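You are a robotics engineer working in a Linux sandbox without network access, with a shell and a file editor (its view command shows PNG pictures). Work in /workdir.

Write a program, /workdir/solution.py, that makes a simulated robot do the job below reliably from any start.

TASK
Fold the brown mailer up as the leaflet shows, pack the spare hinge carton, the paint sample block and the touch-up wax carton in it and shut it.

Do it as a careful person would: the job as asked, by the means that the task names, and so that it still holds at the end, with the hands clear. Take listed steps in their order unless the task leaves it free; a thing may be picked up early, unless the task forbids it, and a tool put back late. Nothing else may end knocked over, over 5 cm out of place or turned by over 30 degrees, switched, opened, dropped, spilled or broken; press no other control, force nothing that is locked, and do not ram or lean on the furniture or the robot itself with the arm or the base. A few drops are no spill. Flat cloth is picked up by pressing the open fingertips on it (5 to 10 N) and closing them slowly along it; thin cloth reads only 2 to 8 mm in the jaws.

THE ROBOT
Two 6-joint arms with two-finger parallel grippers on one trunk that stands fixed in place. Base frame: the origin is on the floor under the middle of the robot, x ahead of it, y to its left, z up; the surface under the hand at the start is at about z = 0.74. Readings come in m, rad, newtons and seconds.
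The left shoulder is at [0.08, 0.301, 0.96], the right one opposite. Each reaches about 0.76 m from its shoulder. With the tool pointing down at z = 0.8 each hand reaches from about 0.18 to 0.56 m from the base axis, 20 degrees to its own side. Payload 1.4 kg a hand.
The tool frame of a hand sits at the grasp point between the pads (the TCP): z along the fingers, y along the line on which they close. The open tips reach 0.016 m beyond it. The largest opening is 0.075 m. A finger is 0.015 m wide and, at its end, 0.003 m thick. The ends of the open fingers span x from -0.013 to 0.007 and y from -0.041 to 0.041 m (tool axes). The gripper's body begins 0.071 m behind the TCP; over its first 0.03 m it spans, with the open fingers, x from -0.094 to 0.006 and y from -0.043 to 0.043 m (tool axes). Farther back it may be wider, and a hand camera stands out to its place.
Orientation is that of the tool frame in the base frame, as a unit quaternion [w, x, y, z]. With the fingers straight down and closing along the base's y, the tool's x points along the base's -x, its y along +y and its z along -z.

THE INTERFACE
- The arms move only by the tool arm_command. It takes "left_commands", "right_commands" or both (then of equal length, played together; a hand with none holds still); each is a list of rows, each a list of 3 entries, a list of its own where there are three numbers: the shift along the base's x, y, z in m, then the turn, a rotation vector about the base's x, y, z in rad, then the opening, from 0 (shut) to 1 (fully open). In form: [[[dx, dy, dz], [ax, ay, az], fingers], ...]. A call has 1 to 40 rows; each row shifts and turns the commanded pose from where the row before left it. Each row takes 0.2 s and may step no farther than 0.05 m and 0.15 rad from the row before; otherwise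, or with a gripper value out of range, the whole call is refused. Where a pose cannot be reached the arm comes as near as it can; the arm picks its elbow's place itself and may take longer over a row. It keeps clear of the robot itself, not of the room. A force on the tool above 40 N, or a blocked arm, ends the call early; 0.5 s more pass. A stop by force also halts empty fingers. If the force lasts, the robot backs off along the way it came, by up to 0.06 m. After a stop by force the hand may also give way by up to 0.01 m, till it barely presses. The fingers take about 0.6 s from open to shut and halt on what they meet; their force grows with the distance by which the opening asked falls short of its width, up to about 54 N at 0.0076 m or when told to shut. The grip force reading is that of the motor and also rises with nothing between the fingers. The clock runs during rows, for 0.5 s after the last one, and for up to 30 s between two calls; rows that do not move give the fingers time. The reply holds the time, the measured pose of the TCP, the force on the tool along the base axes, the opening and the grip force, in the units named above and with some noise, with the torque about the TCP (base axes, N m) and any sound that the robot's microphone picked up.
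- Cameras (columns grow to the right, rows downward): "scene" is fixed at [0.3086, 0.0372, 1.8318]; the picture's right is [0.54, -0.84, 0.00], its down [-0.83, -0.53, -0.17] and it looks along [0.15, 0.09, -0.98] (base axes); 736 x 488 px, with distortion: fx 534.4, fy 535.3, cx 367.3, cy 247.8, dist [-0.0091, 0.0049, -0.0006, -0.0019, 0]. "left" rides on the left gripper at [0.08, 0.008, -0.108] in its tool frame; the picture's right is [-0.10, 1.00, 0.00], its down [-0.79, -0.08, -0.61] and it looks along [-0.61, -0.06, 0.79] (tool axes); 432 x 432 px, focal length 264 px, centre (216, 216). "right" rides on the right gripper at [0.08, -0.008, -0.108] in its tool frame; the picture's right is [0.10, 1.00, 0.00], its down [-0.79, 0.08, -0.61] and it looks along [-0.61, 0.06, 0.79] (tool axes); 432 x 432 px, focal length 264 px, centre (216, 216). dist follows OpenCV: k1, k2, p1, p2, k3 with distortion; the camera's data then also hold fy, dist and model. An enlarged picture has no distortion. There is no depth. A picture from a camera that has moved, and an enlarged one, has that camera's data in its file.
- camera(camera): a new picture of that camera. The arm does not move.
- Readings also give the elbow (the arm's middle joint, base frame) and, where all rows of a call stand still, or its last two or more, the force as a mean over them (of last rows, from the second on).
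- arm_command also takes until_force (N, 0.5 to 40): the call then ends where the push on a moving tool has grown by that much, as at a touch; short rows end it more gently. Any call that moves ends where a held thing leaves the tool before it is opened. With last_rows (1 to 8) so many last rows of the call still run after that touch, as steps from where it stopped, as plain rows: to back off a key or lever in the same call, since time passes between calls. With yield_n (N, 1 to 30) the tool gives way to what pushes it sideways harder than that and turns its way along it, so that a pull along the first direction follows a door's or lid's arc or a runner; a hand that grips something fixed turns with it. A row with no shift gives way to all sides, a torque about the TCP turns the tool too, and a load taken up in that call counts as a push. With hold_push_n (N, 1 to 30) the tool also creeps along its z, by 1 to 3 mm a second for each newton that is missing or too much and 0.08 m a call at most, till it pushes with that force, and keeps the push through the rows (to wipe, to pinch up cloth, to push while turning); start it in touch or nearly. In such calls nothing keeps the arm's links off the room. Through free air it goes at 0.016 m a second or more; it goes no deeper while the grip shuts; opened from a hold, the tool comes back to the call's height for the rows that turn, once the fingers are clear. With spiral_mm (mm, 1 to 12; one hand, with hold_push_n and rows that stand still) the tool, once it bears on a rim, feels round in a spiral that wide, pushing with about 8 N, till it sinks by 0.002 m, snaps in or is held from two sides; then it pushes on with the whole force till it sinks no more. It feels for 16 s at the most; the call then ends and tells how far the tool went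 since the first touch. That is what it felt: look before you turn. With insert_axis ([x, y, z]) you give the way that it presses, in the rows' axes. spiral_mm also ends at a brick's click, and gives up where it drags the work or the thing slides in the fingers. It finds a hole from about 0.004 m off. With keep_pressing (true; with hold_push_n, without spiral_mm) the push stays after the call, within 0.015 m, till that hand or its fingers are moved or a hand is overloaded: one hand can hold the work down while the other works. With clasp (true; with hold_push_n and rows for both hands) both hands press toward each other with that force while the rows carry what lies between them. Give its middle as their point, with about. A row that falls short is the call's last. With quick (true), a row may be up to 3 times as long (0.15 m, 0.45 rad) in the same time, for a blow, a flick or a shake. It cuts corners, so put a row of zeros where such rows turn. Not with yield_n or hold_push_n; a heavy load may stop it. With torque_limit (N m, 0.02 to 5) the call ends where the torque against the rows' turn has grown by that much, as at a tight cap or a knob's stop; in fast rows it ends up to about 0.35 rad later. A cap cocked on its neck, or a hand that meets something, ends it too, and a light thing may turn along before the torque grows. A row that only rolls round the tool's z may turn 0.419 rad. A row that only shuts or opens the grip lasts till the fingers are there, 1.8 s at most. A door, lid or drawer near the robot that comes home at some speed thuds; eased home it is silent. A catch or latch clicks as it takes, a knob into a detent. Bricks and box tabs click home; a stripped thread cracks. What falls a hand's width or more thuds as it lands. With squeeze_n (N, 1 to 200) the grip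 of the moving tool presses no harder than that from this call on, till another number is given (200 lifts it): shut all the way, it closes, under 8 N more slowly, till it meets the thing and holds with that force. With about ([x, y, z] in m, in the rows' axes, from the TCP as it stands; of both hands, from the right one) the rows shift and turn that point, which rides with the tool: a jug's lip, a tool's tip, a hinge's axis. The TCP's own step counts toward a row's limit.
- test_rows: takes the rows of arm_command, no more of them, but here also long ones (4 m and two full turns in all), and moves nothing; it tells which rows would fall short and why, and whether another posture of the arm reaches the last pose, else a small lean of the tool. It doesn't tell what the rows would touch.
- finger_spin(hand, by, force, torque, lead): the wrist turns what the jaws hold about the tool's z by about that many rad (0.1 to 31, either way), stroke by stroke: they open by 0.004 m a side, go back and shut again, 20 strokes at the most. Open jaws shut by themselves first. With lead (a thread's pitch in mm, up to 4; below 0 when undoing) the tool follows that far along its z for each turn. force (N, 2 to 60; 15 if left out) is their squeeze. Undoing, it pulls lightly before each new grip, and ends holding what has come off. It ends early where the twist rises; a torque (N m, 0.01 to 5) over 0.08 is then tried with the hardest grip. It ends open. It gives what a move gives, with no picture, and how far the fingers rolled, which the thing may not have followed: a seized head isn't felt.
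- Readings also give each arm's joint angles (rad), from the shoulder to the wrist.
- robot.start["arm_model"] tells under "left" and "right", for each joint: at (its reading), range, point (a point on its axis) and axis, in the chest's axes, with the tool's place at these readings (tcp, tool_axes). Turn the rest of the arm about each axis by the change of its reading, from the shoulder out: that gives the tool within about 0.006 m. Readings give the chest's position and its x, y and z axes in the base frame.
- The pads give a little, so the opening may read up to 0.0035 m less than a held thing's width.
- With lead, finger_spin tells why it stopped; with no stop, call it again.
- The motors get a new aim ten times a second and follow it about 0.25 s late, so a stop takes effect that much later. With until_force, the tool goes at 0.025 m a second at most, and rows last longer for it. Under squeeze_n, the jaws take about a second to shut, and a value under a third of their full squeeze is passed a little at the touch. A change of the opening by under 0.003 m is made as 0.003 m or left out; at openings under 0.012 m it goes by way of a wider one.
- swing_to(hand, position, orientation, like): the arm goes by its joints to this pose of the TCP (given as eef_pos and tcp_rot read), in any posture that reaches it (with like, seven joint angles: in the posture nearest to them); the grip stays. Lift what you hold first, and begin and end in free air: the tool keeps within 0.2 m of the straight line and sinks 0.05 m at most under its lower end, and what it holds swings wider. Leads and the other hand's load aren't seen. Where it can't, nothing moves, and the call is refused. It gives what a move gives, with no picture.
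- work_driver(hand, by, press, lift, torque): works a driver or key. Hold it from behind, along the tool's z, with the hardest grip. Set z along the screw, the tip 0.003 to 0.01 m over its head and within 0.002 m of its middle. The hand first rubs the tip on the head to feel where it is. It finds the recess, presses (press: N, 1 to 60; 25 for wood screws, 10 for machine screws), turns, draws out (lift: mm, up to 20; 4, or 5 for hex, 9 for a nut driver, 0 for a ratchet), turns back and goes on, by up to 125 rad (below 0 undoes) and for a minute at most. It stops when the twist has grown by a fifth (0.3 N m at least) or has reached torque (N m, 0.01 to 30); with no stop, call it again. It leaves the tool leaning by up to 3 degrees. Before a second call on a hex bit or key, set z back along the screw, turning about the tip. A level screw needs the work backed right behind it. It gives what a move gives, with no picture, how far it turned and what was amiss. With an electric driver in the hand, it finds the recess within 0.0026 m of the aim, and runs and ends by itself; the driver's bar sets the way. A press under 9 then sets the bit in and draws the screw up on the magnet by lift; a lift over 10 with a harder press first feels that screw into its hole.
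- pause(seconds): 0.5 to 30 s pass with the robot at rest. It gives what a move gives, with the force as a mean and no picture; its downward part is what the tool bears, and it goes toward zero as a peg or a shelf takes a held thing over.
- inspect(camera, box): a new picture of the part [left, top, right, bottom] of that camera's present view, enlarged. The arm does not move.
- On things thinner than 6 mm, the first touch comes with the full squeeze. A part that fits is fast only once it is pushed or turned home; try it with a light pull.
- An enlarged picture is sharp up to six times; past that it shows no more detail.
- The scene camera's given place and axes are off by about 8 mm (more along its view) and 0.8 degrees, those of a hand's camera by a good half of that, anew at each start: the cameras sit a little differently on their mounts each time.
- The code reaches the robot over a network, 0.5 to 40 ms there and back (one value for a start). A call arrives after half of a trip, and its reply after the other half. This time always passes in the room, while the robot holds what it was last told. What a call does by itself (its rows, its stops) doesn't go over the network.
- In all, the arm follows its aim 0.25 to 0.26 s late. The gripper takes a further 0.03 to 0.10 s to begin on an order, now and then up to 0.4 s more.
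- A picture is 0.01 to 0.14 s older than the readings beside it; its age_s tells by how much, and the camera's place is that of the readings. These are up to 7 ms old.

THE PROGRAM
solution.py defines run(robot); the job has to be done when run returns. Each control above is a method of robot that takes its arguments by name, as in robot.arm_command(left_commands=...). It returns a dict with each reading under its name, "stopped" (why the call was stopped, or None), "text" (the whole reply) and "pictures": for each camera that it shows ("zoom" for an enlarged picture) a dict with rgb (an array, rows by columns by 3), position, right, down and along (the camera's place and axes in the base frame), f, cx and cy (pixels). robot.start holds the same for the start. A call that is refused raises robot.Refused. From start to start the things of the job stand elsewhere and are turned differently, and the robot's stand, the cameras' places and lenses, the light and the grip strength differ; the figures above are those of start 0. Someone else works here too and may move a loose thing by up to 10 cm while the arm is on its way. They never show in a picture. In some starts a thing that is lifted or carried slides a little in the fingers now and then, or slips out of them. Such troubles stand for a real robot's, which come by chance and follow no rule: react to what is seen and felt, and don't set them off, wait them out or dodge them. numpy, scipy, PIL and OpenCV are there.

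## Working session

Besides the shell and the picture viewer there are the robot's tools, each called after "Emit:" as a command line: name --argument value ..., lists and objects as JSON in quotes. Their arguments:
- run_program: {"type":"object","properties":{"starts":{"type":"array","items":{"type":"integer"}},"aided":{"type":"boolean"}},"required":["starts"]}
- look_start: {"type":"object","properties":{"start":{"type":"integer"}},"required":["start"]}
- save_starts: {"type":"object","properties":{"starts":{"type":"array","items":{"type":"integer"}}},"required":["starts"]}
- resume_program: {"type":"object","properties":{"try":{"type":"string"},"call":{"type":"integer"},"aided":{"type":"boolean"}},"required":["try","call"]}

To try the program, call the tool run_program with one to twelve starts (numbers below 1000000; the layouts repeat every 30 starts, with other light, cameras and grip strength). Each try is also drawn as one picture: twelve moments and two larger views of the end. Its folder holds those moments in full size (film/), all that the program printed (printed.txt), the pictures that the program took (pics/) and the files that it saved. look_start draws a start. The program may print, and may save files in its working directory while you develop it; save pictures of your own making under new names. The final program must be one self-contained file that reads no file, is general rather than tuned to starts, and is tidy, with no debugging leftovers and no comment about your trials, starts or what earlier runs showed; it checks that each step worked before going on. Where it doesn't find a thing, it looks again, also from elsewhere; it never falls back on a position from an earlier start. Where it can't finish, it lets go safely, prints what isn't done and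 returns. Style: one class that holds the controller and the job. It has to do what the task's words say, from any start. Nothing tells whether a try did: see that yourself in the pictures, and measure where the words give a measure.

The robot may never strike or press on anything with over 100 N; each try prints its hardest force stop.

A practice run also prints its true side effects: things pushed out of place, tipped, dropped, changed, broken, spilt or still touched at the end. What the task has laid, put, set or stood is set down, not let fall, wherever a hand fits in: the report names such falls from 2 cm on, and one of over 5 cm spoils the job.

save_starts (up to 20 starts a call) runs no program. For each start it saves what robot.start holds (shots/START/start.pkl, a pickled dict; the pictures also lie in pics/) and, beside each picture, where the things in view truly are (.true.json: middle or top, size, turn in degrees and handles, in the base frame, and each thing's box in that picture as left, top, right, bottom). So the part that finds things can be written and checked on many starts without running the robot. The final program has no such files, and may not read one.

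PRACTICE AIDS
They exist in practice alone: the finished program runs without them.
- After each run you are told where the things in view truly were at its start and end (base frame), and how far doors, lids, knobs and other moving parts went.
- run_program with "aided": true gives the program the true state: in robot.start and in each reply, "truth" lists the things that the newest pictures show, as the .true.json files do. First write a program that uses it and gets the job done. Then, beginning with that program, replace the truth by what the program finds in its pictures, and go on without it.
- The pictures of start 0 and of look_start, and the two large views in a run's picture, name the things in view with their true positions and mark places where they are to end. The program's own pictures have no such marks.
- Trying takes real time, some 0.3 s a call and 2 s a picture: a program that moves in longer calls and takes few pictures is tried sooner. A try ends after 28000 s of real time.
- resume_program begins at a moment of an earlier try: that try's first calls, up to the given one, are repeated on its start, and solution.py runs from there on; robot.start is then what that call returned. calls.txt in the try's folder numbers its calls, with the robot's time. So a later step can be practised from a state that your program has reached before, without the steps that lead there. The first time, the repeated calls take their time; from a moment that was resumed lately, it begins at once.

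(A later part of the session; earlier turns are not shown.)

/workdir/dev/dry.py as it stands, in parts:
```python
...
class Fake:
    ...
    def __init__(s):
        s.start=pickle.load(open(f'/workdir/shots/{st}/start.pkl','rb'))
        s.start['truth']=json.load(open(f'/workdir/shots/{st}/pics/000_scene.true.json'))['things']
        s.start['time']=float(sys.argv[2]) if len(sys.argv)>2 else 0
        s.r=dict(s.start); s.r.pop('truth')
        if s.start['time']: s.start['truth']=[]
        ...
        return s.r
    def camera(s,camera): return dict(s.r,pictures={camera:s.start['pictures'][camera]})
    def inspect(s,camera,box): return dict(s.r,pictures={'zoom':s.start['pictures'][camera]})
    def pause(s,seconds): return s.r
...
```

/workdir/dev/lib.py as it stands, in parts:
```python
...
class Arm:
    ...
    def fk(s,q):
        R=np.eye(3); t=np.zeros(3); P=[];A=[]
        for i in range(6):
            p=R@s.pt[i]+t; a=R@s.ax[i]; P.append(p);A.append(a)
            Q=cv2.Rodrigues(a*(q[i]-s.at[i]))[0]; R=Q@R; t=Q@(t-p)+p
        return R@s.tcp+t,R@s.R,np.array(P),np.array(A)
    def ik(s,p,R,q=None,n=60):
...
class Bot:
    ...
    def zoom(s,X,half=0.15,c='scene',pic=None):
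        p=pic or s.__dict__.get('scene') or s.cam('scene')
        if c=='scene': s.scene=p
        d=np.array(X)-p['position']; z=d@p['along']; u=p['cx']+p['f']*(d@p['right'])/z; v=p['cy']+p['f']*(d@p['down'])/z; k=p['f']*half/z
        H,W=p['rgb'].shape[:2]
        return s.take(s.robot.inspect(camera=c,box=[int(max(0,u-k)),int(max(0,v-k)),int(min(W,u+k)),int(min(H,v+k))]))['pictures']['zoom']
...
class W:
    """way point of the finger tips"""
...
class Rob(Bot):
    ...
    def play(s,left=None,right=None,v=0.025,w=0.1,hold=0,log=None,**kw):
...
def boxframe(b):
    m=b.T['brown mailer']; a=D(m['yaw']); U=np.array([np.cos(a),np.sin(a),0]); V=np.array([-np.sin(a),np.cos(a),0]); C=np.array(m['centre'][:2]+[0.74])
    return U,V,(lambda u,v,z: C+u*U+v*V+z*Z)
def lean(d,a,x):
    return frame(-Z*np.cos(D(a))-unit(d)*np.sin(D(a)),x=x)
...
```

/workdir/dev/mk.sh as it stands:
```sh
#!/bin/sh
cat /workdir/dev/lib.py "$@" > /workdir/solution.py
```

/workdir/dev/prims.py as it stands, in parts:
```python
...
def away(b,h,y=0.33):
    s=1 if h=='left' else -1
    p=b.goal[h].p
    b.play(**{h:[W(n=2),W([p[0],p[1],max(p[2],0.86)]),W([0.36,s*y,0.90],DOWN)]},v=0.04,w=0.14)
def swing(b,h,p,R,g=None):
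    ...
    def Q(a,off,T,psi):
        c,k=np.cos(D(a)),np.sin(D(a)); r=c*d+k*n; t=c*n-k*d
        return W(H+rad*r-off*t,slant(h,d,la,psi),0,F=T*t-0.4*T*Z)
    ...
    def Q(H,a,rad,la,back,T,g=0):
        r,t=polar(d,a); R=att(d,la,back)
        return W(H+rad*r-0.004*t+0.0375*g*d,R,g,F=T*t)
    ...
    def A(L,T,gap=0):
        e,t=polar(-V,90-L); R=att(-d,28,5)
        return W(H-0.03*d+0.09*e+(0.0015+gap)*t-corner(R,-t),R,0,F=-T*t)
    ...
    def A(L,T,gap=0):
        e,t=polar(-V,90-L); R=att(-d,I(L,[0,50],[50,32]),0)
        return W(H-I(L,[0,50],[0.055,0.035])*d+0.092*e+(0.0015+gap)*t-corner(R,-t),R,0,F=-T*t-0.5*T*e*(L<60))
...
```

View /tmp/a.png

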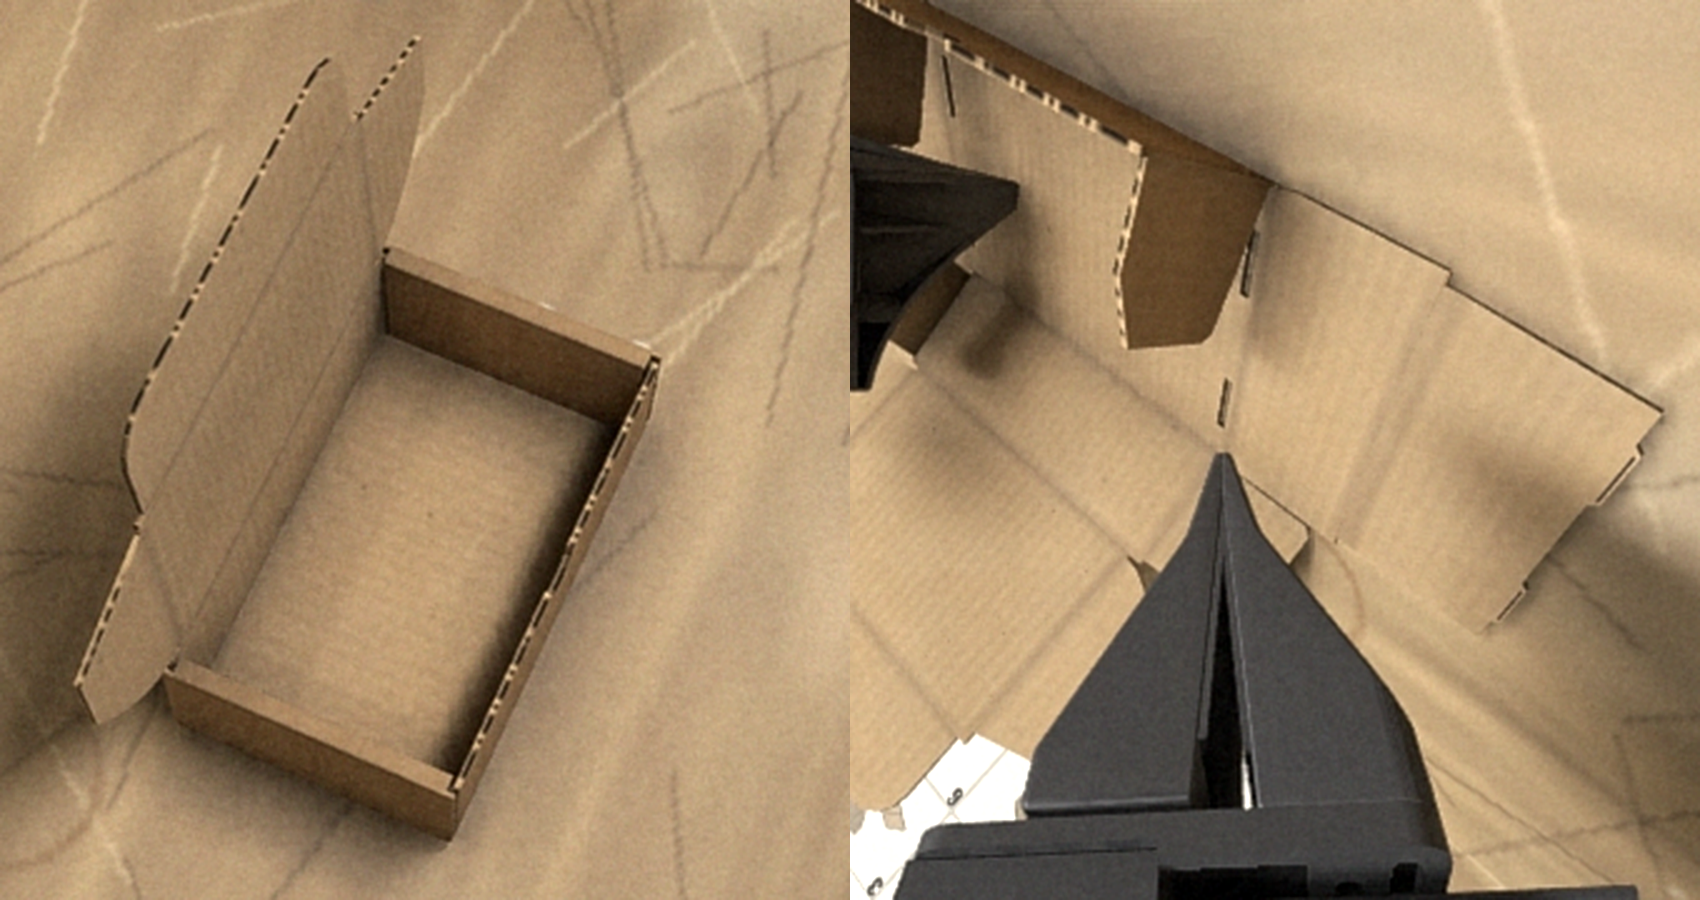

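```bash
cd /workdir; cat > dev/m1.py <<'E'
def main(robot):
    b=Rob(robot); U,V,P=boxframe(b); rng=np.random.default_rng(1); log=[]; c=P(0,0.04,0)
    def shot(r,c):
        log.append({'cam':c,'pic':r['pictures'][c],'r':{k:v for k,v in r.items() if k not in('pictures','text')},'T':dict(b.T)})
    shot(robot.start,'scene'); shot(robot.start,'left'); shot(robot.start,'right')
    away(b,'right'); away(b,'left'); b.cam('scene'); b.zoom(c,0.36); shot(b.r,'zoom')
    for h in('right','left'):
        s=1 if h=='left' else -1; n=0
        while n<22:
            az=rng.uniform(0,2*np.pi); d=np.array([np.cos(az),np.sin(az),0]); la=rng.uniform(0,60); ax=rng.uniform(0,2*np.pi)
            p=np.array([rng.uniform(0.3,0.55),s*rng.uniform(-0.08,0.25),rng.uniform(0.79,0.92)]); R=lean(d,la,[np.cos(ax),np.sin(ax),0])
            q,e=b.A[h].ik(p-TIP*R[:,2],R,b.q[h]); A=b.A[h]
            if e>0.001 or np.minimum(q-A.rng[:,0],A.rng[:,1]-q).min()<0.15 or np.abs(q-b.q[h]).max()>1.6: continue
            cam=p+R@[0.088,0,-0.136]; al=R@[-0.79*-0.35-0.61,0,0.79+0.61*0.35]
            if al[2]>-0.5 or cam[0]<0.23 or cam[2]<0.85 or (p+R@[-0.094,0,-0.09])[2]<0.80 or s*(p-0.15*R[:,2])[1]<-0.05: continue
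            hit=cam+al*(0.74-cam[2])/al[2]
            if np.linalg.norm(hit-c)>0.14: continue
            path=[A.fk(b.q[h]+k*(q-b.q[h]))[:2] for k in np.linspace(0,1,8)]
            if any(x[2]<0.80 or (x+Q@[0.088,0,-0.12])[0]<0.22 or (x+Q@[-0.094,0,-0.075])[2]<0.79 for x,Q in path[1:]): continue
            n+=1; swing(b,h,p,R,0 if n%4 else 1); b.play(**{h:W(n=2)}); b.cam(h); shot(b.r,h)
        away(b,h)
    b.zoom(c,0.36); shot(b.r,'zoom')
    pickle.dump((robot.start['arm_model'],log),open('log.pkl','wb'))
E
sh dev/mk.sh dev/prims.py dev/m1.py
```

```text
(no output)
```

Emit:
run_program --starts '[3,7,16,12]' --aided true

```text
start 3: the program crashed; ended at 5 s after 5 calls; force stops 0; side effects: none; picture: runs/112_start3/film.png
truly, at the start (base frame, m): brown mailer middle [0.428, -0.028, 0.741], turned -24.0 degrees; spare hinge carton middle [0.576, 0.367, 0.75], turned 3.0 degrees; brown mailer inside top [0.429, -0.024, 0.743], turned -24.0 degrees; paint sample block middle [0.341, 0.324, 0.748], turned -26.0 degrees; touch-up wax carton middle [0.352, -0.255, 0.749], turned -93.0 degrees; brown mailer left front ear middle [0.274, -0.061, 0.741], turned to -0.0 degrees (shut 90.0, open 0.0); brown mailer front wall middle [0.39, -0.114, 0.741], turned to 0.0 degrees (shut 90.0, open 0.0); brown mailer left outer wall middle [0.304, 0.027, 0.741], turned to -0.0 degrees (shut 90.0, open 0.0); brown mailer left wall top middle [0.271, 0.042, 0.741], turned to 0.0 degrees (shut 90.0, open 0.0); brown mailer left inner wall middle [0.239, 0.057, 0.741], turned to -0.0 degrees (shut 90.0, open 0.0); brown mailer right front ear middle [0.506, -0.165, 0.741], turned to -0.0 degrees (shut 90.0, open 0.0); brown mailer left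 back ear middle [0.349, 0.109, 0.741], turned to 0.0 degrees (shut 90.0, open 0.0); brown mailer back wall middle [0.466, 0.058, 0.741], turned to -0.0 degrees (shut 90.0, open 0.0); brown mailer right outer wall middle [0.552, -0.084, 0.741], turned to 0.0 degrees (shut 90.0, open 0.0); brown mailer right wall top middle [0.585, -0.098, 0.741], turned to 0.0 degrees (shut 90.0, open 0.0); brown mailer right back ear middle [0.582, 0.004, 0.741], turned to 0.0 degrees (shut 90.0, open 0.0)
truly, at the end (base frame, m): brown mailer middle [0.428, -0.028, 0.741], turned -24.0 degrees; spare hinge carton middle [0.576, 0.367, 0.75], turned 3.0 degrees; brown mailer inside top [0.429, -0.024, 0.743], turned -24.0 degrees; paint sample block middle [0.341, 0.324, 0.748], turned -26.0 degrees; touch-up wax carton middle [0.352, -0.255, 0.749], turned -93.0 degrees; brown mailer left lid wing middle [0.398, 0.19, 0.741], turned to 0.0 degrees (shut 90.0, open 0.0); brown mailer tuck flap middle [0.54, 0.223, 0.741], turned to -0.0 degrees (shut 90.0, open 0.0); brown mailer left back ear middle [0.349, 0.109, 0.741], turned to 0.0 degrees (shut 90.0, open 0.0); brown mailer front wall middle [0.39, -0.114, 0.741], turned to 0.0 degrees (shut 90.0, open 0.0); brown mailer right front ear middle [0.506, -0.165, 0.741], turned to -0.0 degrees (shut 90.0, open 0.0); brown mailer lid middle [0.504, 0.142, 0.741], turned to -0.0 degrees (shut 90.0, open 0.0); brown mailer left front ear middle [0.274, -0.061, 0.741], turned to -0.0 degrees (shut 90.0, open 0.0); brown mailer back wall middle [0.466, 0.058, 0.741], turned to -0.0 degrees (shut 90.0, open 0.0); brown mailer left inner wall middle [0.239, 0.057, 0.741], turned to -0.0 degrees (shut 90.0, open 0.0); brown mailer left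 wall top middle [0.271, 0.042, 0.741], turned to 0.0 degrees (shut 90.0, open 0.0); brown mailer left outer wall middle [0.304, 0.027, 0.741], turned to -0.0 degrees (shut 90.0, open 0.0)
truly, parts that move: brown mailer left front ear turns from 90 (shut) to 0 (open) degrees: -0 at the start, -0 to -0 on the way, -0 at the end; brown mailer front wall turns from 90 (shut) to 0 (open) degrees: 0 at the start, 0 to 0 on the way, 0 at the end; brown mailer left outer wall turns from 90 (shut) to 0 (open) degrees: -0 at the start, -0 to -0 on the way, -0 at the end; brown mailer left wall top turns from 90 (shut) to 0 (open) degrees: 0 at the start, 0 to 0 on the way, 0 at the end; brown mailer left inner wall turns from 90 (shut) to 0 (open) degrees: -0 at the start, -0 to -0 on the way, -0 at the end; brown mailer right front ear turns from 90 (shut) to 0 (open) degrees: -0 at the start, -0 to -0 on the way, -0 at the end; brown mailer left back ear turns from 90 (shut) to 0 (open) degrees: 0 at the start, 0 to 0 on the way, 0 at the end; brown mailer back wall turns from 90 (shut) to 0 (open) degrees: -0 at the start, -0 to -0 on the way, -0 at the end
Traceback (most recent call last):
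  File "solution.py", line 166, in run
    try: main(robot)
         ~~~~^^^^^^^
  File "solution.py", line 1043, in main
    away(b,'right'); away(b,'left'); b.cam('scene'); b.zoom(c,0.36); shot(b.r,'zoom')
                                                                     ~~~~^^^^^^^^^^^^
  File "solution.py", line 1041, in shot
    log.append({'cam':c,'pic':r['pictures'][c],'r':{k:v for k,v in r.items() if k not in('pictures','text')},'T':dict(b.T)})
                              ~~~~~~~~~~~~~^^^
KeyError: 'zoom'

start 7: the program crashed; ended at 5 s after 5 calls; force stops 0; side effects: none; picture: runs/112_start7/film.png
truly, at the start (base frame, m): brown mailer middle [0.407, -0.081, 0.741], turned 144.0 degrees; spare hinge carton middle [0.469, 0.294, 0.75], turned 81.0 degrees; brown mailer inside top [0.405, -0.084, 0.743], turned 144.0 degrees; paint sample block middle [0.297, 0.293, 0.748], turned 91.0 degrees; touch-up wax carton middle [0.405, -0.455, 0.749], turned -51.0 degrees; brown mailer right front ear middle [0.36, 0.07, 0.741], turned to -0.0 degrees (shut 90.0, open 0.0); brown mailer right wall top middle [0.269, 0.021, 0.741], turned to 0.0 degrees (shut 90.0, open 0.0); brown mailer right inner wall middle [0.24, 0.042, 0.741], turned to 0.0 degrees (shut 90.0, open 0.0); brown mailer right outer wall middle [0.298, 0.0, 0.741], turned to 0.0 degrees (shut 90.0, open 0.0); brown mailer front wall middle [0.463, -0.005, 0.741], turned to 0.0 degrees (shut 90.0, open 0.0); brown mailer right back ear middle [0.25, -0.08, 0.741], turned to 0.0 degrees (shut 90.0, open 0.0); brown mailer right lid wing middle [0.202, -0.162, 0.741], turned to 0.0 degrees (shut 90.0, open 0.0); brown mailer back wall middle [0.351, -0.156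, 0.741], turned to -0.0 degrees (shut 90.0, open 0.0); brown mailer lid middle [0.296, -0.231, 0.741], turned to -0.0 degrees (shut 90.0, open 0.0); brown mailer tuck flap middle [0.244, -0.302, 0.741], turned to -0.0 degrees (shut 90.0, open 0.0); brown mailer left lid wing middle [0.389, -0.3, 0.741], turned to 0.0 degrees (shut 90.0, open 0.0)
truly, at the end (base frame, m): brown mailer middle [0.407, -0.081, 0.741], turned 144.0 degrees; spare hinge carton middle [0.469, 0.294, 0.75], turned 81.0 degrees; brown mailer inside top [0.405, -0.084, 0.743], turned 144.0 degrees; paint sample block middle [0.297, 0.293, 0.748], turned 91.0 degrees; touch-up wax carton middle [0.405, -0.455, 0.749], turned -51.0 degrees; brown mailer left lid wing middle [0.389, -0.3, 0.741], turned to 0.0 degrees (shut 90.0, open 0.0); brown mailer lid middle [0.296, -0.231, 0.741], turned to -0.0 degrees (shut 90.0, open 0.0); brown mailer tuck flap middle [0.244, -0.302, 0.741], turned to -0.0 degrees (shut 90.0, open 0.0); brown mailer left back ear middle [0.455, -0.231, 0.741], turned to 0.0 degrees (shut 90.0, open 0.0); brown mailer back wall middle [0.351, -0.156, 0.741], turned to -0.0 degrees (shut 90.0, open 0.0); brown mailer left outer wall middle [0.517, -0.161, 0.741], turned to 0.0 degrees (shut 90.0, open 0.0); brown mailer right lid wing middle [0.202, -0.162, 0.741], turned to 0.0 degrees (shut 90.0, open 0.0); brown mailer left wall top middle [0.545, -0.183, 0.741], turned to 0.0 degrees (shut 90.0, open 0.0); brown mailer left inner wall middle [0.574, -0.204, 0.741], turned to 0.0 degrees (shut 90.0, open 0.0); brown mailer right front ear middle [0.36, 0.07, 0.741], turned to -0.0 degrees (shut 90.0, open 0.0); brown mailer right back ear middle [0.25, -0.08, 0.741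], turned to 0.0 degrees (shut 90.0, open 0.0)
truly, parts that move: brown mailer right front ear turns from 90 (shut) to 0 (open) degrees: -0 at the start, -0 to -0 on the way, -0 at the end; brown mailer right wall top turns from 90 (shut) to 0 (open) degrees: 0 at the start, 0 to 0 on the way, 0 at the end; brown mailer right inner wall turns from 90 (shut) to 0 (open) degrees: 0 at the start, 0 to 0 on the way, 0 at the end; brown mailer right outer wall turns from 90 (shut) to 0 (open) degrees: 0 at the start, 0 to 0 on the way, 0 at the end; brown mailer front wall turns from 90 (shut) to 0 (open) degrees: 0 at the start, 0 to 0 on the way, 0 at the end; brown mailer right back ear turns from 90 (shut) to 0 (open) degrees: 0 at the start, 0 to 0 on the way, 0 at the end; brown mailer right lid wing turns from 90 (shut) to 0 (open) degrees: 0 at the start, 0 to 0 on the way, 0 at the end; brown mailer back wall turns from 90 (shut) to 0 (open) degrees: -0 at the start, -0 to -0 on the way, -0 at the end
IKtight None right 0.04 3
Traceback (most recent call last):
  File "solution.py", line 166, in run
    try: main(robot)
         ~~~~^^^^^^^
  File "solution.py", line 1043, in main
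    away(b,'right'); away(b,'left'); b.cam('scene'); b.zoom(c,0.36); shot(b.r,'zoom')
                                                                     ~~~~^^^^^^^^^^^^
  File "solution.py", line 1041, in shot
    log.append({'cam':c,'pic':r['pictures'][c],'r':{k:v for k,v in r.items() if k not in('pictures','text')},'T':dict(b.T)})
                              ~~~~~~~~~~~~~^^^
KeyError: 'zoom'

start 16: the program crashed; ended at 5 s after 5 calls; force stops 0; side effects: none; picture: runs/112_start16/film.png
truly, at the start (base frame, m): brown mailer middle [0.429, -0.071, 0.741], turned 0.0 degrees; spare hinge carton middle [0.408, 0.501, 0.75], turned -63.0 degrees; brown mailer inside top [0.429, -0.067, 0.743], turned 0.0 degrees; paint sample block middle [0.252, 0.528, 0.748], turned -93.0 degrees; touch-up wax carton middle [0.399, -0.301, 0.749], turned 15.0 degrees; brown mailer left wall top middle [0.257, -0.071, 0.741], turned to 0.0 degrees (shut 90.0, open 0.0); brown mailer left outer wall middle [0.293, -0.071, 0.741], turned to 0.0 degrees (shut 90.0, open 0.0); brown mailer left inner wall middle [0.222, -0.071, 0.741], turned to 0.0 degrees (shut 90.0, open 0.0); brown mailer left back ear middle [0.301, 0.021, 0.741], turned to 0.0 degrees (shut 90.0, open 0.0); brown mailer left front ear middle [0.302, -0.164, 0.741], turned to -0.0 degrees (shut 90.0, open 0.0); brown mailer back wall middle [0.429, 0.023, 0.741], turned to -0.0 degrees (shut 90.0, open 0.0); brown mailer left lid wing middle [0.312, 0.116, 0.741], turned to 0.0 degrees (shut 90.0, open 0.0); brown mailer front wall middle [0.429, -0.165, 0.741], turned to 0.0 degrees (shut 90.0, open 0.0); brown mailer lid middle [0.429, 0.115, 0.741], turned to -0.0 degrees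 (shut 90.0, open 0.0); brown mailer right outer wall middle [0.565, -0.071, 0.741], turned to 0.0 degrees (shut 90.0, open 0.0); brown mailer right back ear middle [0.556, 0.022, 0.741], turned to 0.0 degrees (shut 90.0, open 0.0)
truly, at the end (base frame, m): brown mailer middle [0.429, -0.071, 0.741], turned 0.0 degrees; spare hinge carton middle [0.408, 0.501, 0.75], turned -63.0 degrees; brown mailer inside top [0.429, -0.067, 0.743], turned 0.0 degrees; paint sample block middle [0.252, 0.528, 0.748], turned -93.0 degrees; touch-up wax carton middle [0.399, -0.301, 0.749], turned 15.0 degrees; brown mailer tuck flap middle [0.429, 0.204, 0.741], turned to -0.0 degrees (shut 90.0, open 0.0); brown mailer left front ear middle [0.302, -0.164, 0.741], turned to -0.0 degrees (shut 90.0, open 0.0); brown mailer front wall middle [0.429, -0.165, 0.741], turned to 0.0 degrees (shut 90.0, open 0.0); brown mailer left lid wing middle [0.312, 0.116, 0.741], turned to 0.0 degrees (shut 90.0, open 0.0); brown mailer lid middle [0.429, 0.115, 0.741], turned to -0.0 degrees (shut 90.0, open 0.0); brown mailer right front ear middle [0.557, -0.163, 0.741], turned to -0.0 degrees (shut 90.0, open 0.0); brown mailer left outer wall middle [0.293, -0.071, 0.741], turned to 0.0 degrees (shut 90.0, open 0.0); brown mailer left wall top middle [0.257, -0.071, 0.741], turned to 0.0 degrees (shut 90.0, open 0.0); brown mailer right lid wing middle [0.545, 0.116, 0.741], turned to 0.0 degrees (shut 90.0, open 0.0); brown mailer left inner wall middle [0.222, -0.071, 0.741], turned to 0.0 degrees (shut 90.0, open 0.0); brown mailer left back ear middle [0.301, 0.021, 0.741], turned to 0.0 degrees (shut 90.0, open 0.0)
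truly, parts that move: brown mailer left wall top turns from 90 (shut) to 0 (open) degrees: 0 at the start, 0 to 0 on the way, 0 at the end; brown mailer left outer wall turns from 90 (shut) to 0 (open) degrees: 0 at the start, 0 to 0 on the way, 0 at the end; brown mailer left inner wall turns from 90 (shut) to 0 (open) degrees: 0 at the start, 0 to 0 on the way, 0 at the end; brown mailer left back ear turns from 90 (shut) to 0 (open) degrees: 0 at the start, 0 to 0 on the way, 0 at the end; brown mailer left front ear turns from 90 (shut) to 0 (open) degrees: -0 at the start, -0 to -0 on the way, -0 at the end; brown mailer back wall turns from 90 (shut) to 0 (open) degrees: -0 at the start, -0 to -0 on the way, -0 at the end; brown mailer left lid wing turns from 90 (shut) to 0 (open) degrees: 0 at the start, 0 to 0 on the way, 0 at the end; brown mailer front wall turns from 90 (shut) to 0 (open) degrees: 0 at the start, 0 to 0 on the way, 0 at the end
Traceback (most recent call last):
  File "solution.py", line 166, in run
    try: main(robot)
         ~~~~^^^^^^^
  File "solution.py", line 1043, in main
    away(b,'right'); away(b,'left'); b.cam('scene'); b.zoom(c,0.36); shot(b.r,'zoom')
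                                                                     ~~~~^^^^^^^^^^^^
  File "solution.py", line 1041, in shot
    log.append({'cam':c,'pic':r['pictures'][c],'r':{k:v for k,v in r.items() if k not in('pictures','text')},'T':dict(b.T)})
                              ~~~~~~~~~~~~~^^^
KeyError: 'zoom'

start 12: the program crashed; ended at 5 s after 5 calls; force stops 0; side effects: none; picture: runs/112_start12/film.png
truly, at the start (base frame, m): brown mailer middle [0.413, -0.112, 0.741], turned 86.0 degrees; spare hinge carton middle [0.498, 0.259, 0.75], turned 44.0 degrees; brown mailer inside top [0.409, -0.112, 0.743], turned 86.0 degrees; paint sample block middle [0.342, 0.338, 0.748], turned -49.0 degrees; touch-up wax carton middle [0.313, -0.421, 0.749], turned 60.0 degrees; brown mailer back wall middle [0.319, -0.106, 0.741], turned to -0.0 degrees (shut 90.0, open 0.0); brown mailer lid middle [0.227, -0.099, 0.741], turned to -0.0 degrees (shut 90.0, open 0.0); brown mailer right back ear middle [0.329, 0.021, 0.741], turned to 0.0 degrees (shut 90.0, open 0.0); brown mailer left back ear middle [0.311, -0.233, 0.741], turned to 0.0 degrees (shut 90.0, open 0.0); brown mailer right inner wall middle [0.427, 0.094, 0.741], turned to 0.0 degrees (shut 90.0, open 0.0); brown mailer left lid wing middle [0.218, -0.215, 0.741], turned to 0.0 degrees (shut 90.0, open 0.0); brown mailer right lid wing middle [0.234, 0.017, 0.741], turned to 0.0 degrees (shut 90.0, open 0.0); brown mailer right wall top middle [0.425, 0.059, 0.741], turned to 0.0 degrees (shut 90.0, open 0.0); brown mailer right outer wall middle [0.422, 0.024, 0.741], turned to 0.0 degrees (shut 90.0, open 0.0); brown mailer left outer wall middle [0.403, -0.248, 0.741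], turned to 0.0 degrees (shut 90.0, open 0.0); brown mailer tuck flap middle [0.138, -0.093, 0.741], turned to -0.0 degrees (shut 90.0, open 0.0)
truly, at the end (base frame, m): brown mailer middle [0.413, -0.112, 0.741], turned 86.0 degrees; spare hinge carton middle [0.498, 0.259, 0.75], turned 44.0 degrees; brown mailer inside top [0.409, -0.112, 0.743], turned 86.0 degrees; paint sample block middle [0.342, 0.338, 0.748], turned -49.0 degrees; touch-up wax carton middle [0.313, -0.421, 0.749], turned 60.0 degrees; brown mailer left inner wall middle [0.398, -0.319, 0.741], turned to 0.0 degrees (shut 90.0, open 0.0); brown mailer left wall top middle [0.401, -0.284, 0.741], turned to 0.0 degrees (shut 90.0, open 0.0); brown mailer left outer wall middle [0.403, -0.248, 0.741], turned to 0.0 degrees (shut 90.0, open 0.0); brown mailer left back ear middle [0.311, -0.233, 0.741], turned to 0.0 degrees (shut 90.0, open 0.0); brown mailer left front ear middle [0.496, -0.246, 0.741], turned to -0.0 degrees (shut 90.0, open 0.0); brown mailer left lid wing middle [0.218, -0.215, 0.741], turned to 0.0 degrees (shut 90.0, open 0.0); brown mailer back wall middle [0.319, -0.106, 0.741], turned to -0.0 degrees (shut 90.0, open 0.0); brown mailer right inner wall middle [0.427, 0.094, 0.741], turned to 0.0 degrees (shut 90.0, open 0.0); brown mailer front wall middle [0.506, -0.119, 0.741], turned to 0.0 degrees (shut 90.0, open 0.0); brown mailer lid middle [0.227, -0.099, 0.741], turned to -0.0 degrees (shut 90.0, open 0.0); brown mailer right wall top middle [0.425, 0.059, 0.741], turned to 0.0 degrees (shut 90.0, open 0.0)
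truly, parts that move: brown mailer back wall turns from 90 (shut) to 0 (open) degrees: -0 at the start, -0 to -0 on the way, -0 at the end; brown mailer lid turns from 90 (shut) to 0 (open) degrees: -0 at the start, -0 to -0 on the way, -0 at the end; brown mailer right back ear turns from 90 (shut) to 0 (open) degrees: 0 at the start, 0 to 0 on the way, 0 at the end; brown mailer left back ear turns from 90 (shut) to 0 (open) degrees: 0 at the start, 0 to 0 on the way, 0 at the end; brown mailer right inner wall turns from 90 (shut) to 0 (open) degrees: 0 at the start, 0 to 0 on the way, 0 at the end; brown mailer left lid wing turns from 90 (shut) to 0 (open) degrees: 0 at the start, 0 to 0 on the way, 0 at the end; brown mailer right lid wing turns from 90 (shut) to 0 (open) degrees: 0 at the start, 0 to 0 on the way, 0 at the end; brown mailer right wall top turns from 90 (shut) to 0 (open) degrees: 0 at the start, 0 to 0 on the way, 0 at the end
Traceback (most recent call last):
  File "solution.py", line 166, in run
    try: main(robot)
         ~~~~^^^^^^^
  File "solution.py", line 1043, in main
    away(b,'right'); away(b,'left'); b.cam('scene'); b.zoom(c,0.36); shot(b.r,'zoom')
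                                                                     ~~~~^^^^^^^^^^^^
  File "solution.py", line 1041, in shot
    log.append({'cam':c,'pic':r['pictures'][c],'r':{k:v for k,v in r.items() if k not in('pictures','text')},'T':dict(b.T)})
                              ~~~~~~~~~~~~~^^^
KeyError: 'zoom'
```

```bash
ls -la /workdir/runs/11[2-5]*/ | head -40
```

```text
/workdir/runs/112_start12/:
total 1048
drwxr-xr-x   4 agent agent   4096 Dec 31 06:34 .
drwxr-xr-x 116 agent agent   4096 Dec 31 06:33 ..
-rw-r--r--   1 agent agent     86 Jan  1  1970 calls.txt
drwxr-xr-x   2 agent agent   4096 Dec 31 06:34 film
-rw-r--r--   1 agent agent 964542 Jan  1  1970 film.png
drwxr-xr-x   2 agent agent   4096 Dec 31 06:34 pics
-rw-r--r--   1 agent agent    776 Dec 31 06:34 printed.txt
-rw-r--r--   1 agent agent  10313 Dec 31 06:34 snaps.pkl
-rw-r--r--   1 agent agent  66143 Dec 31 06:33 solution.py

/workdir/runs/112_start16/:
total 1104
drwxr-xr-x   4 agent agent    4096 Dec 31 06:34 .
drwxr-xr-x 116 agent agent    4096 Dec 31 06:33 ..
-rw-r--r--   1 agent agent      86 Jan  1  1970 calls.txt
drwxr-xr-x   2 agent agent    4096 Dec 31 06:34 film
-rw-r--r--   1 agent agent 1023396 Jan  1  1970 film.png
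drwxr-xr-x   2 agent agent    4096 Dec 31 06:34 pics
-rw-r--r--   1 agent agent     776 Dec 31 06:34 printed.txt
-rw-r--r--   1 agent agent   10490 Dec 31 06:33 snaps.pkl
-rw-r--r--   1 agent agent   66143 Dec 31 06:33 solution.py

/workdir/runs/112_start3/:
total 984
drwxr-xr-x   4 agent agent   4096 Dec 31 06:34 .
drwxr-xr-x 116 agent agent   4096 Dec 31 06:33 ..
-rw-r--r--   1 agent agent     86 Jan  1  1970 calls.txt
drwxr-xr-x   2 agent agent   4096 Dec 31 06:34 film
-rw-r--r--   1 agent agent 897916 Jan  1  1970 film.png
drwxr-xr-x   2 agent agent   4096 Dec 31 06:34 pics
-rw-r--r--   1 agent agent    776 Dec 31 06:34 printed.txt
-rw-r--r--   1 agent agent  10103 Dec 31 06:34 snaps.pkl
-rw-r--r--   1 agent agent  66143 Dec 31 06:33 solution.py

/workdir/runs/112_start7/:
total 1076
drwxr-xr-x   4 agent agent   4096 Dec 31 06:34 .
drwxr-xr-x 116 agent agent   4096 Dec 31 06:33 ..
```

```bash
cd /workdir; python3 - <<'E'
s=open('dev/m1.py').read()
s=s.replace("b.zoom(c,0.36); shot(b.r,'zoom')","shot({'pictures':{'zoom':b.zoom(c,0.36)}},'zoom')")
open('dev/m1.py','w').write(s)
E
sh dev/mk.sh dev/prims.py dev/m1.py; for s in 3 7 16; do python3 dev/dry.py $s | cut -c1-200 | tail -5; done
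```

```text
0
lines;
| last: []
1
lines;
IKtight None right 0.04 3
| last: ['IKtight None']
0
lines;
| last: []
```

Emit:
run_program --starts '[3,7,16]' --aided true

```text
start 3: the program crashed; ended at 11 s after 8 calls; force stops 0; side effects: none; picture: runs/113_start3/film.png
truly, at the start (base frame, m): brown mailer middle [0.428, -0.028, 0.741], turned -24.0 degrees; spare hinge carton middle [0.576, 0.367, 0.75], turned 3.0 degrees; brown mailer inside top [0.429, -0.024, 0.743], turned -24.0 degrees; paint sample block middle [0.341, 0.324, 0.748], turned -26.0 degrees; touch-up wax carton middle [0.352, -0.255, 0.749], turned -93.0 degrees; brown mailer left front ear middle [0.274, -0.061, 0.741], turned to -0.0 degrees (shut 90.0, open 0.0); brown mailer front wall middle [0.39, -0.114, 0.741], turned to 0.0 degrees (shut 90.0, open 0.0); brown mailer left outer wall middle [0.304, 0.027, 0.741], turned to -0.0 degrees (shut 90.0, open 0.0); brown mailer left wall top middle [0.271, 0.042, 0.741], turned to 0.0 degrees (shut 90.0, open 0.0); brown mailer left inner wall middle [0.239, 0.057, 0.741], turned to -0.0 degrees (shut 90.0, open 0.0); brown mailer right front ear middle [0.506, -0.165, 0.741], turned to -0.0 degrees (shut 90.0, open 0.0); brown mailer left back ear middle [0.349, 0.109, 0.741], turned to 0.0 degrees (shut 90.0, open 0.0); brown mailer back wall middle [0.466, 0.058, 0.741], turned to -0.0 degrees (shut 90.0, open 0.0); brown mailer right outer wall middle [0.552, -0.084, 0.741], turned to 0.0 degrees (shut 90.0, open 0.0); brown mailer right wall top middle [0.585, -0.098, 0.741], turned to 0.0 degrees (shut 90.0, open 0.0); brown mailer right back ear middle [0.582, 0.004, 0.741], turned to 0.0 degrees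 (shut 90.0, open 0.0)
truly, at the end (base frame, m): brown mailer middle [0.428, -0.028, 0.741], turned -24.0 degrees; spare hinge carton middle [0.576, 0.367, 0.75], turned 3.0 degrees; brown mailer inside top [0.429, -0.024, 0.743], turned -24.0 degrees; paint sample block middle [0.341, 0.324, 0.748], turned -26.0 degrees; touch-up wax carton middle [0.352, -0.255, 0.749], turned -93.0 degrees; brown mailer front wall middle [0.39, -0.114, 0.741], turned to 0.0 degrees (shut 90.0, open 0.0); brown mailer right front ear middle [0.506, -0.165, 0.741], turned to -0.0 degrees (shut 90.0, open 0.0); brown mailer right outer wall middle [0.552, -0.084, 0.741], turned to 0.0 degrees (shut 90.0, open 0.0); brown mailer left front ear middle [0.274, -0.061, 0.741], turned to -0.0 degrees (shut 90.0, open 0.0); brown mailer back wall middle [0.466, 0.058, 0.741], turned to -0.0 degrees (shut 90.0, open 0.0); brown mailer left lid wing middle [0.398, 0.19, 0.741], turned to 0.0 degrees (shut 90.0, open 0.0); brown mailer right wall top middle [0.585, -0.098, 0.741], turned to 0.0 degrees (shut 90.0, open 0.0); brown mailer left outer wall middle [0.304, 0.027, 0.741], turned to -0.0 degrees (shut 90.0, open 0.0); brown mailer right back ear middle [0.582, 0.004, 0.741], turned to 0.0 degrees (shut 90.0, open 0.0); brown mailer right inner wall middle [0.617, -0.113, 0.741], turned to 0.0 degrees (shut 90.0, open 0.0); brown mailer left wall top middle [0.271, 0.042, 0.741], turned to 0.0 degrees (shut 90.0, open 0.0)
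truly, parts that move: brown mailer left front ear turns from 90 (shut) to 0 (open) degrees: -0 at the start, -0 to -0 on the way, -0 at the end; brown mailer front wall turns from 90 (shut) to 0 (open) degrees: 0 at the start, 0 to 0 on the way, 0 at the end; brown mailer left outer wall turns from 90 (shut) to 0 (open) degrees: -0 at the start, -0 to -0 on the way, -0 at the end; brown mailer left wall top turns from 90 (shut) to 0 (open) degrees: 0 at the start, 0 to 0 on the way, 0 at the end; brown mailer left inner wall turns from 90 (shut) to 0 (open) degrees: -0 at the start, -0 to -0 on the way, -0 at the end; brown mailer right front ear turns from 90 (shut) to 0 (open) degrees: -0 at the start, -0 to -0 on the way, -0 at the end; brown mailer left back ear turns from 90 (shut) to 0 (open) degrees: 0 at the start, 0 to 0 on the way, 0 at the end; brown mailer back wall turns from 90 (shut) to 0 (open) degrees: -0 at the start, -0 to -0 on the way, -0 at the end
Traceback (most recent call last):
  File "solution.py", line 166, in run
    try: main(robot)
         ~~~~^^^^^^^
  File "solution.py", line 1057, in main
    n+=1; swing(b,h,p,R,0 if n%4 else 1); b.play(**{h:W(n=2)}); b.cam(h); shot(b.r,h)
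                                                                          ~~~~^^^^^^^
  File "solution.py", line 1041, in shot
    log.append({'cam':c,'pic':r['pictures'][c],'r':{k:v for k,v in r.items() if k not in('pictures','text')},'T':dict(b.T)})
                              ~~~~~~~~~~~~~^^^
KeyError: 'right'

start 7: the program crashed; ended at 8 s after 8 calls; force stops 0; side effects: none; picture: runs/113_start7/film.png
truly, at the start (base frame, m): brown mailer middle [0.407, -0.081, 0.741], turned 144.0 degrees; spare hinge carton middle [0.469, 0.294, 0.75], turned 81.0 degrees; brown mailer inside top [0.405, -0.084, 0.743], turned 144.0 degrees; paint sample block middle [0.297, 0.293, 0.748], turned 91.0 degrees; touch-up wax carton middle [0.405, -0.455, 0.749], turned -51.0 degrees; brown mailer right front ear middle [0.36, 0.07, 0.741], turned to -0.0 degrees (shut 90.0, open 0.0); brown mailer right wall top middle [0.269, 0.021, 0.741], turned to 0.0 degrees (shut 90.0, open 0.0); brown mailer right inner wall middle [0.24, 0.042, 0.741], turned to 0.0 degrees (shut 90.0, open 0.0); brown mailer right outer wall middle [0.298, 0.0, 0.741], turned to 0.0 degrees (shut 90.0, open 0.0); brown mailer front wall middle [0.463, -0.005, 0.741], turned to 0.0 degrees (shut 90.0, open 0.0); brown mailer right back ear middle [0.25, -0.08, 0.741], turned to 0.0 degrees (shut 90.0, open 0.0); brown mailer right lid wing middle [0.202, -0.162, 0.741], turned to 0.0 degrees (shut 90.0, open 0.0); brown mailer back wall middle [0.351, -0.156, 0.741], turned to -0.0 degrees (shut 90.0, open 0.0); brown mailer lid middle [0.296, -0.231, 0.741], turned to -0.0 degrees (shut 90.0, open 0.0); brown mailer tuck flap middle [0.244, -0.302, 0.741], turned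 to -0.0 degrees (shut 90.0, open 0.0); brown mailer left lid wing middle [0.389, -0.3, 0.741], turned to 0.0 degrees (shut 90.0, open 0.0)
truly, at the end (base frame, m): brown mailer middle [0.407, -0.081, 0.741], turned 144.0 degrees; spare hinge carton middle [0.469, 0.294, 0.75], turned 81.0 degrees; brown mailer inside top [0.405, -0.084, 0.743], turned 144.0 degrees; paint sample block middle [0.297, 0.293, 0.748], turned 91.0 degrees; touch-up wax carton middle [0.405, -0.455, 0.749], turned -51.0 degrees; brown mailer back wall middle [0.351, -0.156, 0.741], turned to -0.0 degrees (shut 90.0, open 0.0); brown mailer lid middle [0.296, -0.231, 0.741], turned to -0.0 degrees (shut 90.0, open 0.0); brown mailer right lid wing middle [0.202, -0.162, 0.741], turned to 0.0 degrees (shut 90.0, open 0.0); brown mailer right back ear middle [0.25, -0.08, 0.741], turned to 0.0 degrees (shut 90.0, open 0.0); brown mailer tuck flap middle [0.244, -0.302, 0.741], turned to -0.0 degrees (shut 90.0, open 0.0); brown mailer left lid wing middle [0.389, -0.3, 0.741], turned to 0.0 degrees (shut 90.0, open 0.0); brown mailer left back ear middle [0.455, -0.231, 0.741], turned to 0.0 degrees (shut 90.0, open 0.0); brown mailer right outer wall middle [0.298, 0.0, 0.741], turned to 0.0 degrees (shut 90.0, open 0.0); brown mailer right wall top middle [0.269, 0.021, 0.741], turned to 0.0 degrees (shut 90.0, open 0.0); brown mailer left outer wall middle [0.517, -0.161, 0.741], turned to 0.0 degrees (shut 90.0, open 0.0); brown mailer right inner wall middle [0.24, 0.042, 0.741], turned to 0.0 degrees (shut 90.0, open 0.0)
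truly, parts that move: brown mailer right front ear turns from 90 (shut) to 0 (open) degrees: -0 at the start, -0 to -0 on the way, -0 at the end; brown mailer right wall top turns from 90 (shut) to 0 (open) degrees: 0 at the start, 0 to 0 on the way, 0 at the end; brown mailer right inner wall turns from 90 (shut) to 0 (open) degrees: 0 at the start, 0 to 0 on the way, 0 at the end; brown mailer right outer wall turns from 90 (shut) to 0 (open) degrees: 0 at the start, 0 to 0 on the way, 0 at the end; brown mailer front wall turns from 90 (shut) to 0 (open) degrees: 0 at the start, 0 to 0 on the way, 0 at the end; brown mailer right back ear turns from 90 (shut) to 0 (open) degrees: 0 at the start, 0 to 0 on the way, 0 at the end; brown mailer right lid wing turns from 90 (shut) to 0 (open) degrees: 0 at the start, 0 to 0 on the way, 0 at the end; brown mailer back wall turns from 90 (shut) to 0 (open) degrees: -0 at the start, -0 to -0 on the way, -0 at the end
IKtight None right 0.04 3
Traceback (most recent call last):
  File "solution.py", line 166, in run
    try: main(robot)
         ~~~~^^^^^^^
  File "solution.py", line 1057, in main
    n+=1; swing(b,h,p,R,0 if n%4 else 1); b.play(**{h:W(n=2)}); b.cam(h); shot(b.r,h)
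                                                                          ~~~~^^^^^^^
  File "solution.py", line 1041, in shot
    log.append({'cam':c,'pic':r['pictures'][c],'r':{k:v for k,v in r.items() if k not in('pictures','text')},'T':dict(b.T)})
                              ~~~~~~~~~~~~~^^^
KeyError: 'right'

start 16: the program crashed; ended at 11 s after 8 calls; force stops 0; side effects: none; picture: runs/113_start16/film.png
truly, at the start (base frame, m): brown mailer middle [0.429, -0.071, 0.741], turned 0.0 degrees; spare hinge carton middle [0.408, 0.501, 0.75], turned -63.0 degrees; brown mailer inside top [0.429, -0.067, 0.743], turned 0.0 degrees; paint sample block middle [0.252, 0.528, 0.748], turned -93.0 degrees; touch-up wax carton middle [0.399, -0.301, 0.749], turned 15.0 degrees; brown mailer left wall top middle [0.257, -0.071, 0.741], turned to 0.0 degrees (shut 90.0, open 0.0); brown mailer left outer wall middle [0.293, -0.071, 0.741], turned to 0.0 degrees (shut 90.0, open 0.0); brown mailer left inner wall middle [0.222, -0.071, 0.741], turned to 0.0 degrees (shut 90.0, open 0.0); brown mailer left back ear middle [0.301, 0.021, 0.741], turned to 0.0 degrees (shut 90.0, open 0.0); brown mailer left front ear middle [0.302, -0.164, 0.741], turned to -0.0 degrees (shut 90.0, open 0.0); brown mailer back wall middle [0.429, 0.023, 0.741], turned to -0.0 degrees (shut 90.0, open 0.0); brown mailer left lid wing middle [0.312, 0.116, 0.741], turned to 0.0 degrees (shut 90.0, open 0.0); brown mailer front wall middle [0.429, -0.165, 0.741], turned to 0.0 degrees (shut 90.0, open 0.0); brown mailer lid middle [0.429, 0.115, 0.741], turned to -0.0 degrees (shut 90.0, open 0.0); brown mailer right outer wall middle [0.565, -0.071, 0.741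], turned to 0.0 degrees (shut 90.0, open 0.0); brown mailer right back ear middle [0.556, 0.022, 0.741], turned to 0.0 degrees (shut 90.0, open 0.0)
truly, at the end (base frame, m): brown mailer middle [0.429, -0.071, 0.741], turned 0.0 degrees; spare hinge carton middle [0.408, 0.501, 0.75], turned -63.0 degrees; brown mailer inside top [0.429, -0.067, 0.743], turned 0.0 degrees; paint sample block middle [0.252, 0.528, 0.748], turned -93.0 degrees; touch-up wax carton middle [0.399, -0.301, 0.749], turned 15.0 degrees; brown mailer front wall middle [0.429, -0.165, 0.741], turned to 0.0 degrees (shut 90.0, open 0.0); brown mailer back wall middle [0.429, 0.023, 0.741], turned to -0.0 degrees (shut 90.0, open 0.0); brown mailer left front ear middle [0.302, -0.164, 0.741], turned to -0.0 degrees (shut 90.0, open 0.0); brown mailer left outer wall middle [0.293, -0.071, 0.741], turned to 0.0 degrees (shut 90.0, open 0.0); brown mailer right front ear middle [0.557, -0.163, 0.741], turned to -0.0 degrees (shut 90.0, open 0.0); brown mailer right outer wall middle [0.565, -0.071, 0.741], turned to 0.0 degrees (shut 90.0, open 0.0); brown mailer tuck flap middle [0.429, 0.204, 0.741], turned to -0.0 degrees (shut 90.0, open 0.0); brown mailer left wall top middle [0.257, -0.071, 0.741], turned to 0.0 degrees (shut 90.0, open 0.0); brown mailer left back ear middle [0.301, 0.021, 0.741], turned to 0.0 degrees (shut 90.0, open 0.0); brown mailer right wall top middle [0.601, -0.071, 0.741], turned to 0.0 degrees (shut 90.0, open 0.0); brown mailer right back ear middle [0.556, 0.022, 0.741], turned to 0.0 degrees (shut 90.0, open 0.0)
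truly, parts that move: brown mailer left wall top turns from 90 (shut) to 0 (open) degrees: 0 at the start, 0 to 0 on the way, 0 at the end; brown mailer left outer wall turns from 90 (shut) to 0 (open) degrees: 0 at the start, 0 to 0 on the way, 0 at the end; brown mailer left inner wall turns from 90 (shut) to 0 (open) degrees: 0 at the start, 0 to 0 on the way, 0 at the end; brown mailer left back ear turns from 90 (shut) to 0 (open) degrees: 0 at the start, 0 to 0 on the way, 0 at the end; brown mailer left front ear turns from 90 (shut) to 0 (open) degrees: -0 at the start, -0 to -0 on the way, -0 at the end; brown mailer back wall turns from 90 (shut) to 0 (open) degrees: -0 at the start, -0 to -0 on the way, -0 at the end; brown mailer left lid wing turns from 90 (shut) to 0 (open) degrees: 0 at the start, 0 to 0 on the way, 0 at the end; brown mailer front wall turns from 90 (shut) to 0 (open) degrees: 0 at the start, 0 to 0 on the way, 0 at the end
Traceback (most recent call last):
  File "solution.py", line 166, in run
    try: main(robot)
         ~~~~^^^^^^^
  File "solution.py", line 1057, in main
    n+=1; swing(b,h,p,R,0 if n%4 else 1); b.play(**{h:W(n=2)}); b.cam(h); shot(b.r,h)
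                                                                          ~~~~^^^^^^^
  File "solution.py", line 1041, in shot
    log.append({'cam':c,'pic':r['pictures'][c],'r':{k:v for k,v in r.items() if k not in('pictures','text')},'T':dict(b.T)})
                              ~~~~~~~~~~~~~^^^
KeyError: 'right'
```

```bash
ls -la --time-style=full-iso /workdir/runs/113*/log.pkl
```

```text
ls: cannot access '/workdir/runs/113*/log.pkl': No such file or directory
```

```bash
cd /workdir; python3 - <<'E'
s=open('dev/m1.py').read()
s=s.replace("b.cam(h); shot(b.r,h)","shot(dict(b.r,pictures={h:b.cam(h)}),h)")
open('dev/m1.py','w').write(s)
s=open('dev/dry.py').read()
s=s.replace("return dict(s.r,pictures={camera","return dict(pictures={camera").replace("return dict(s.r,pictures={'zoom'","return dict(pictures={'zoom'").replace("s.r.pop('truth')","s.r.pop('truth'); s.r.pop('pictures')")
open('dev/dry.py','w').write(s)
E
sh dev/mk.sh dev/prims.py dev/m1.py; for s in 3; do python3 dev/dry.py $s | cut -c1-200 | tail -5; done
```

```text
0
lines;
| last: []
```

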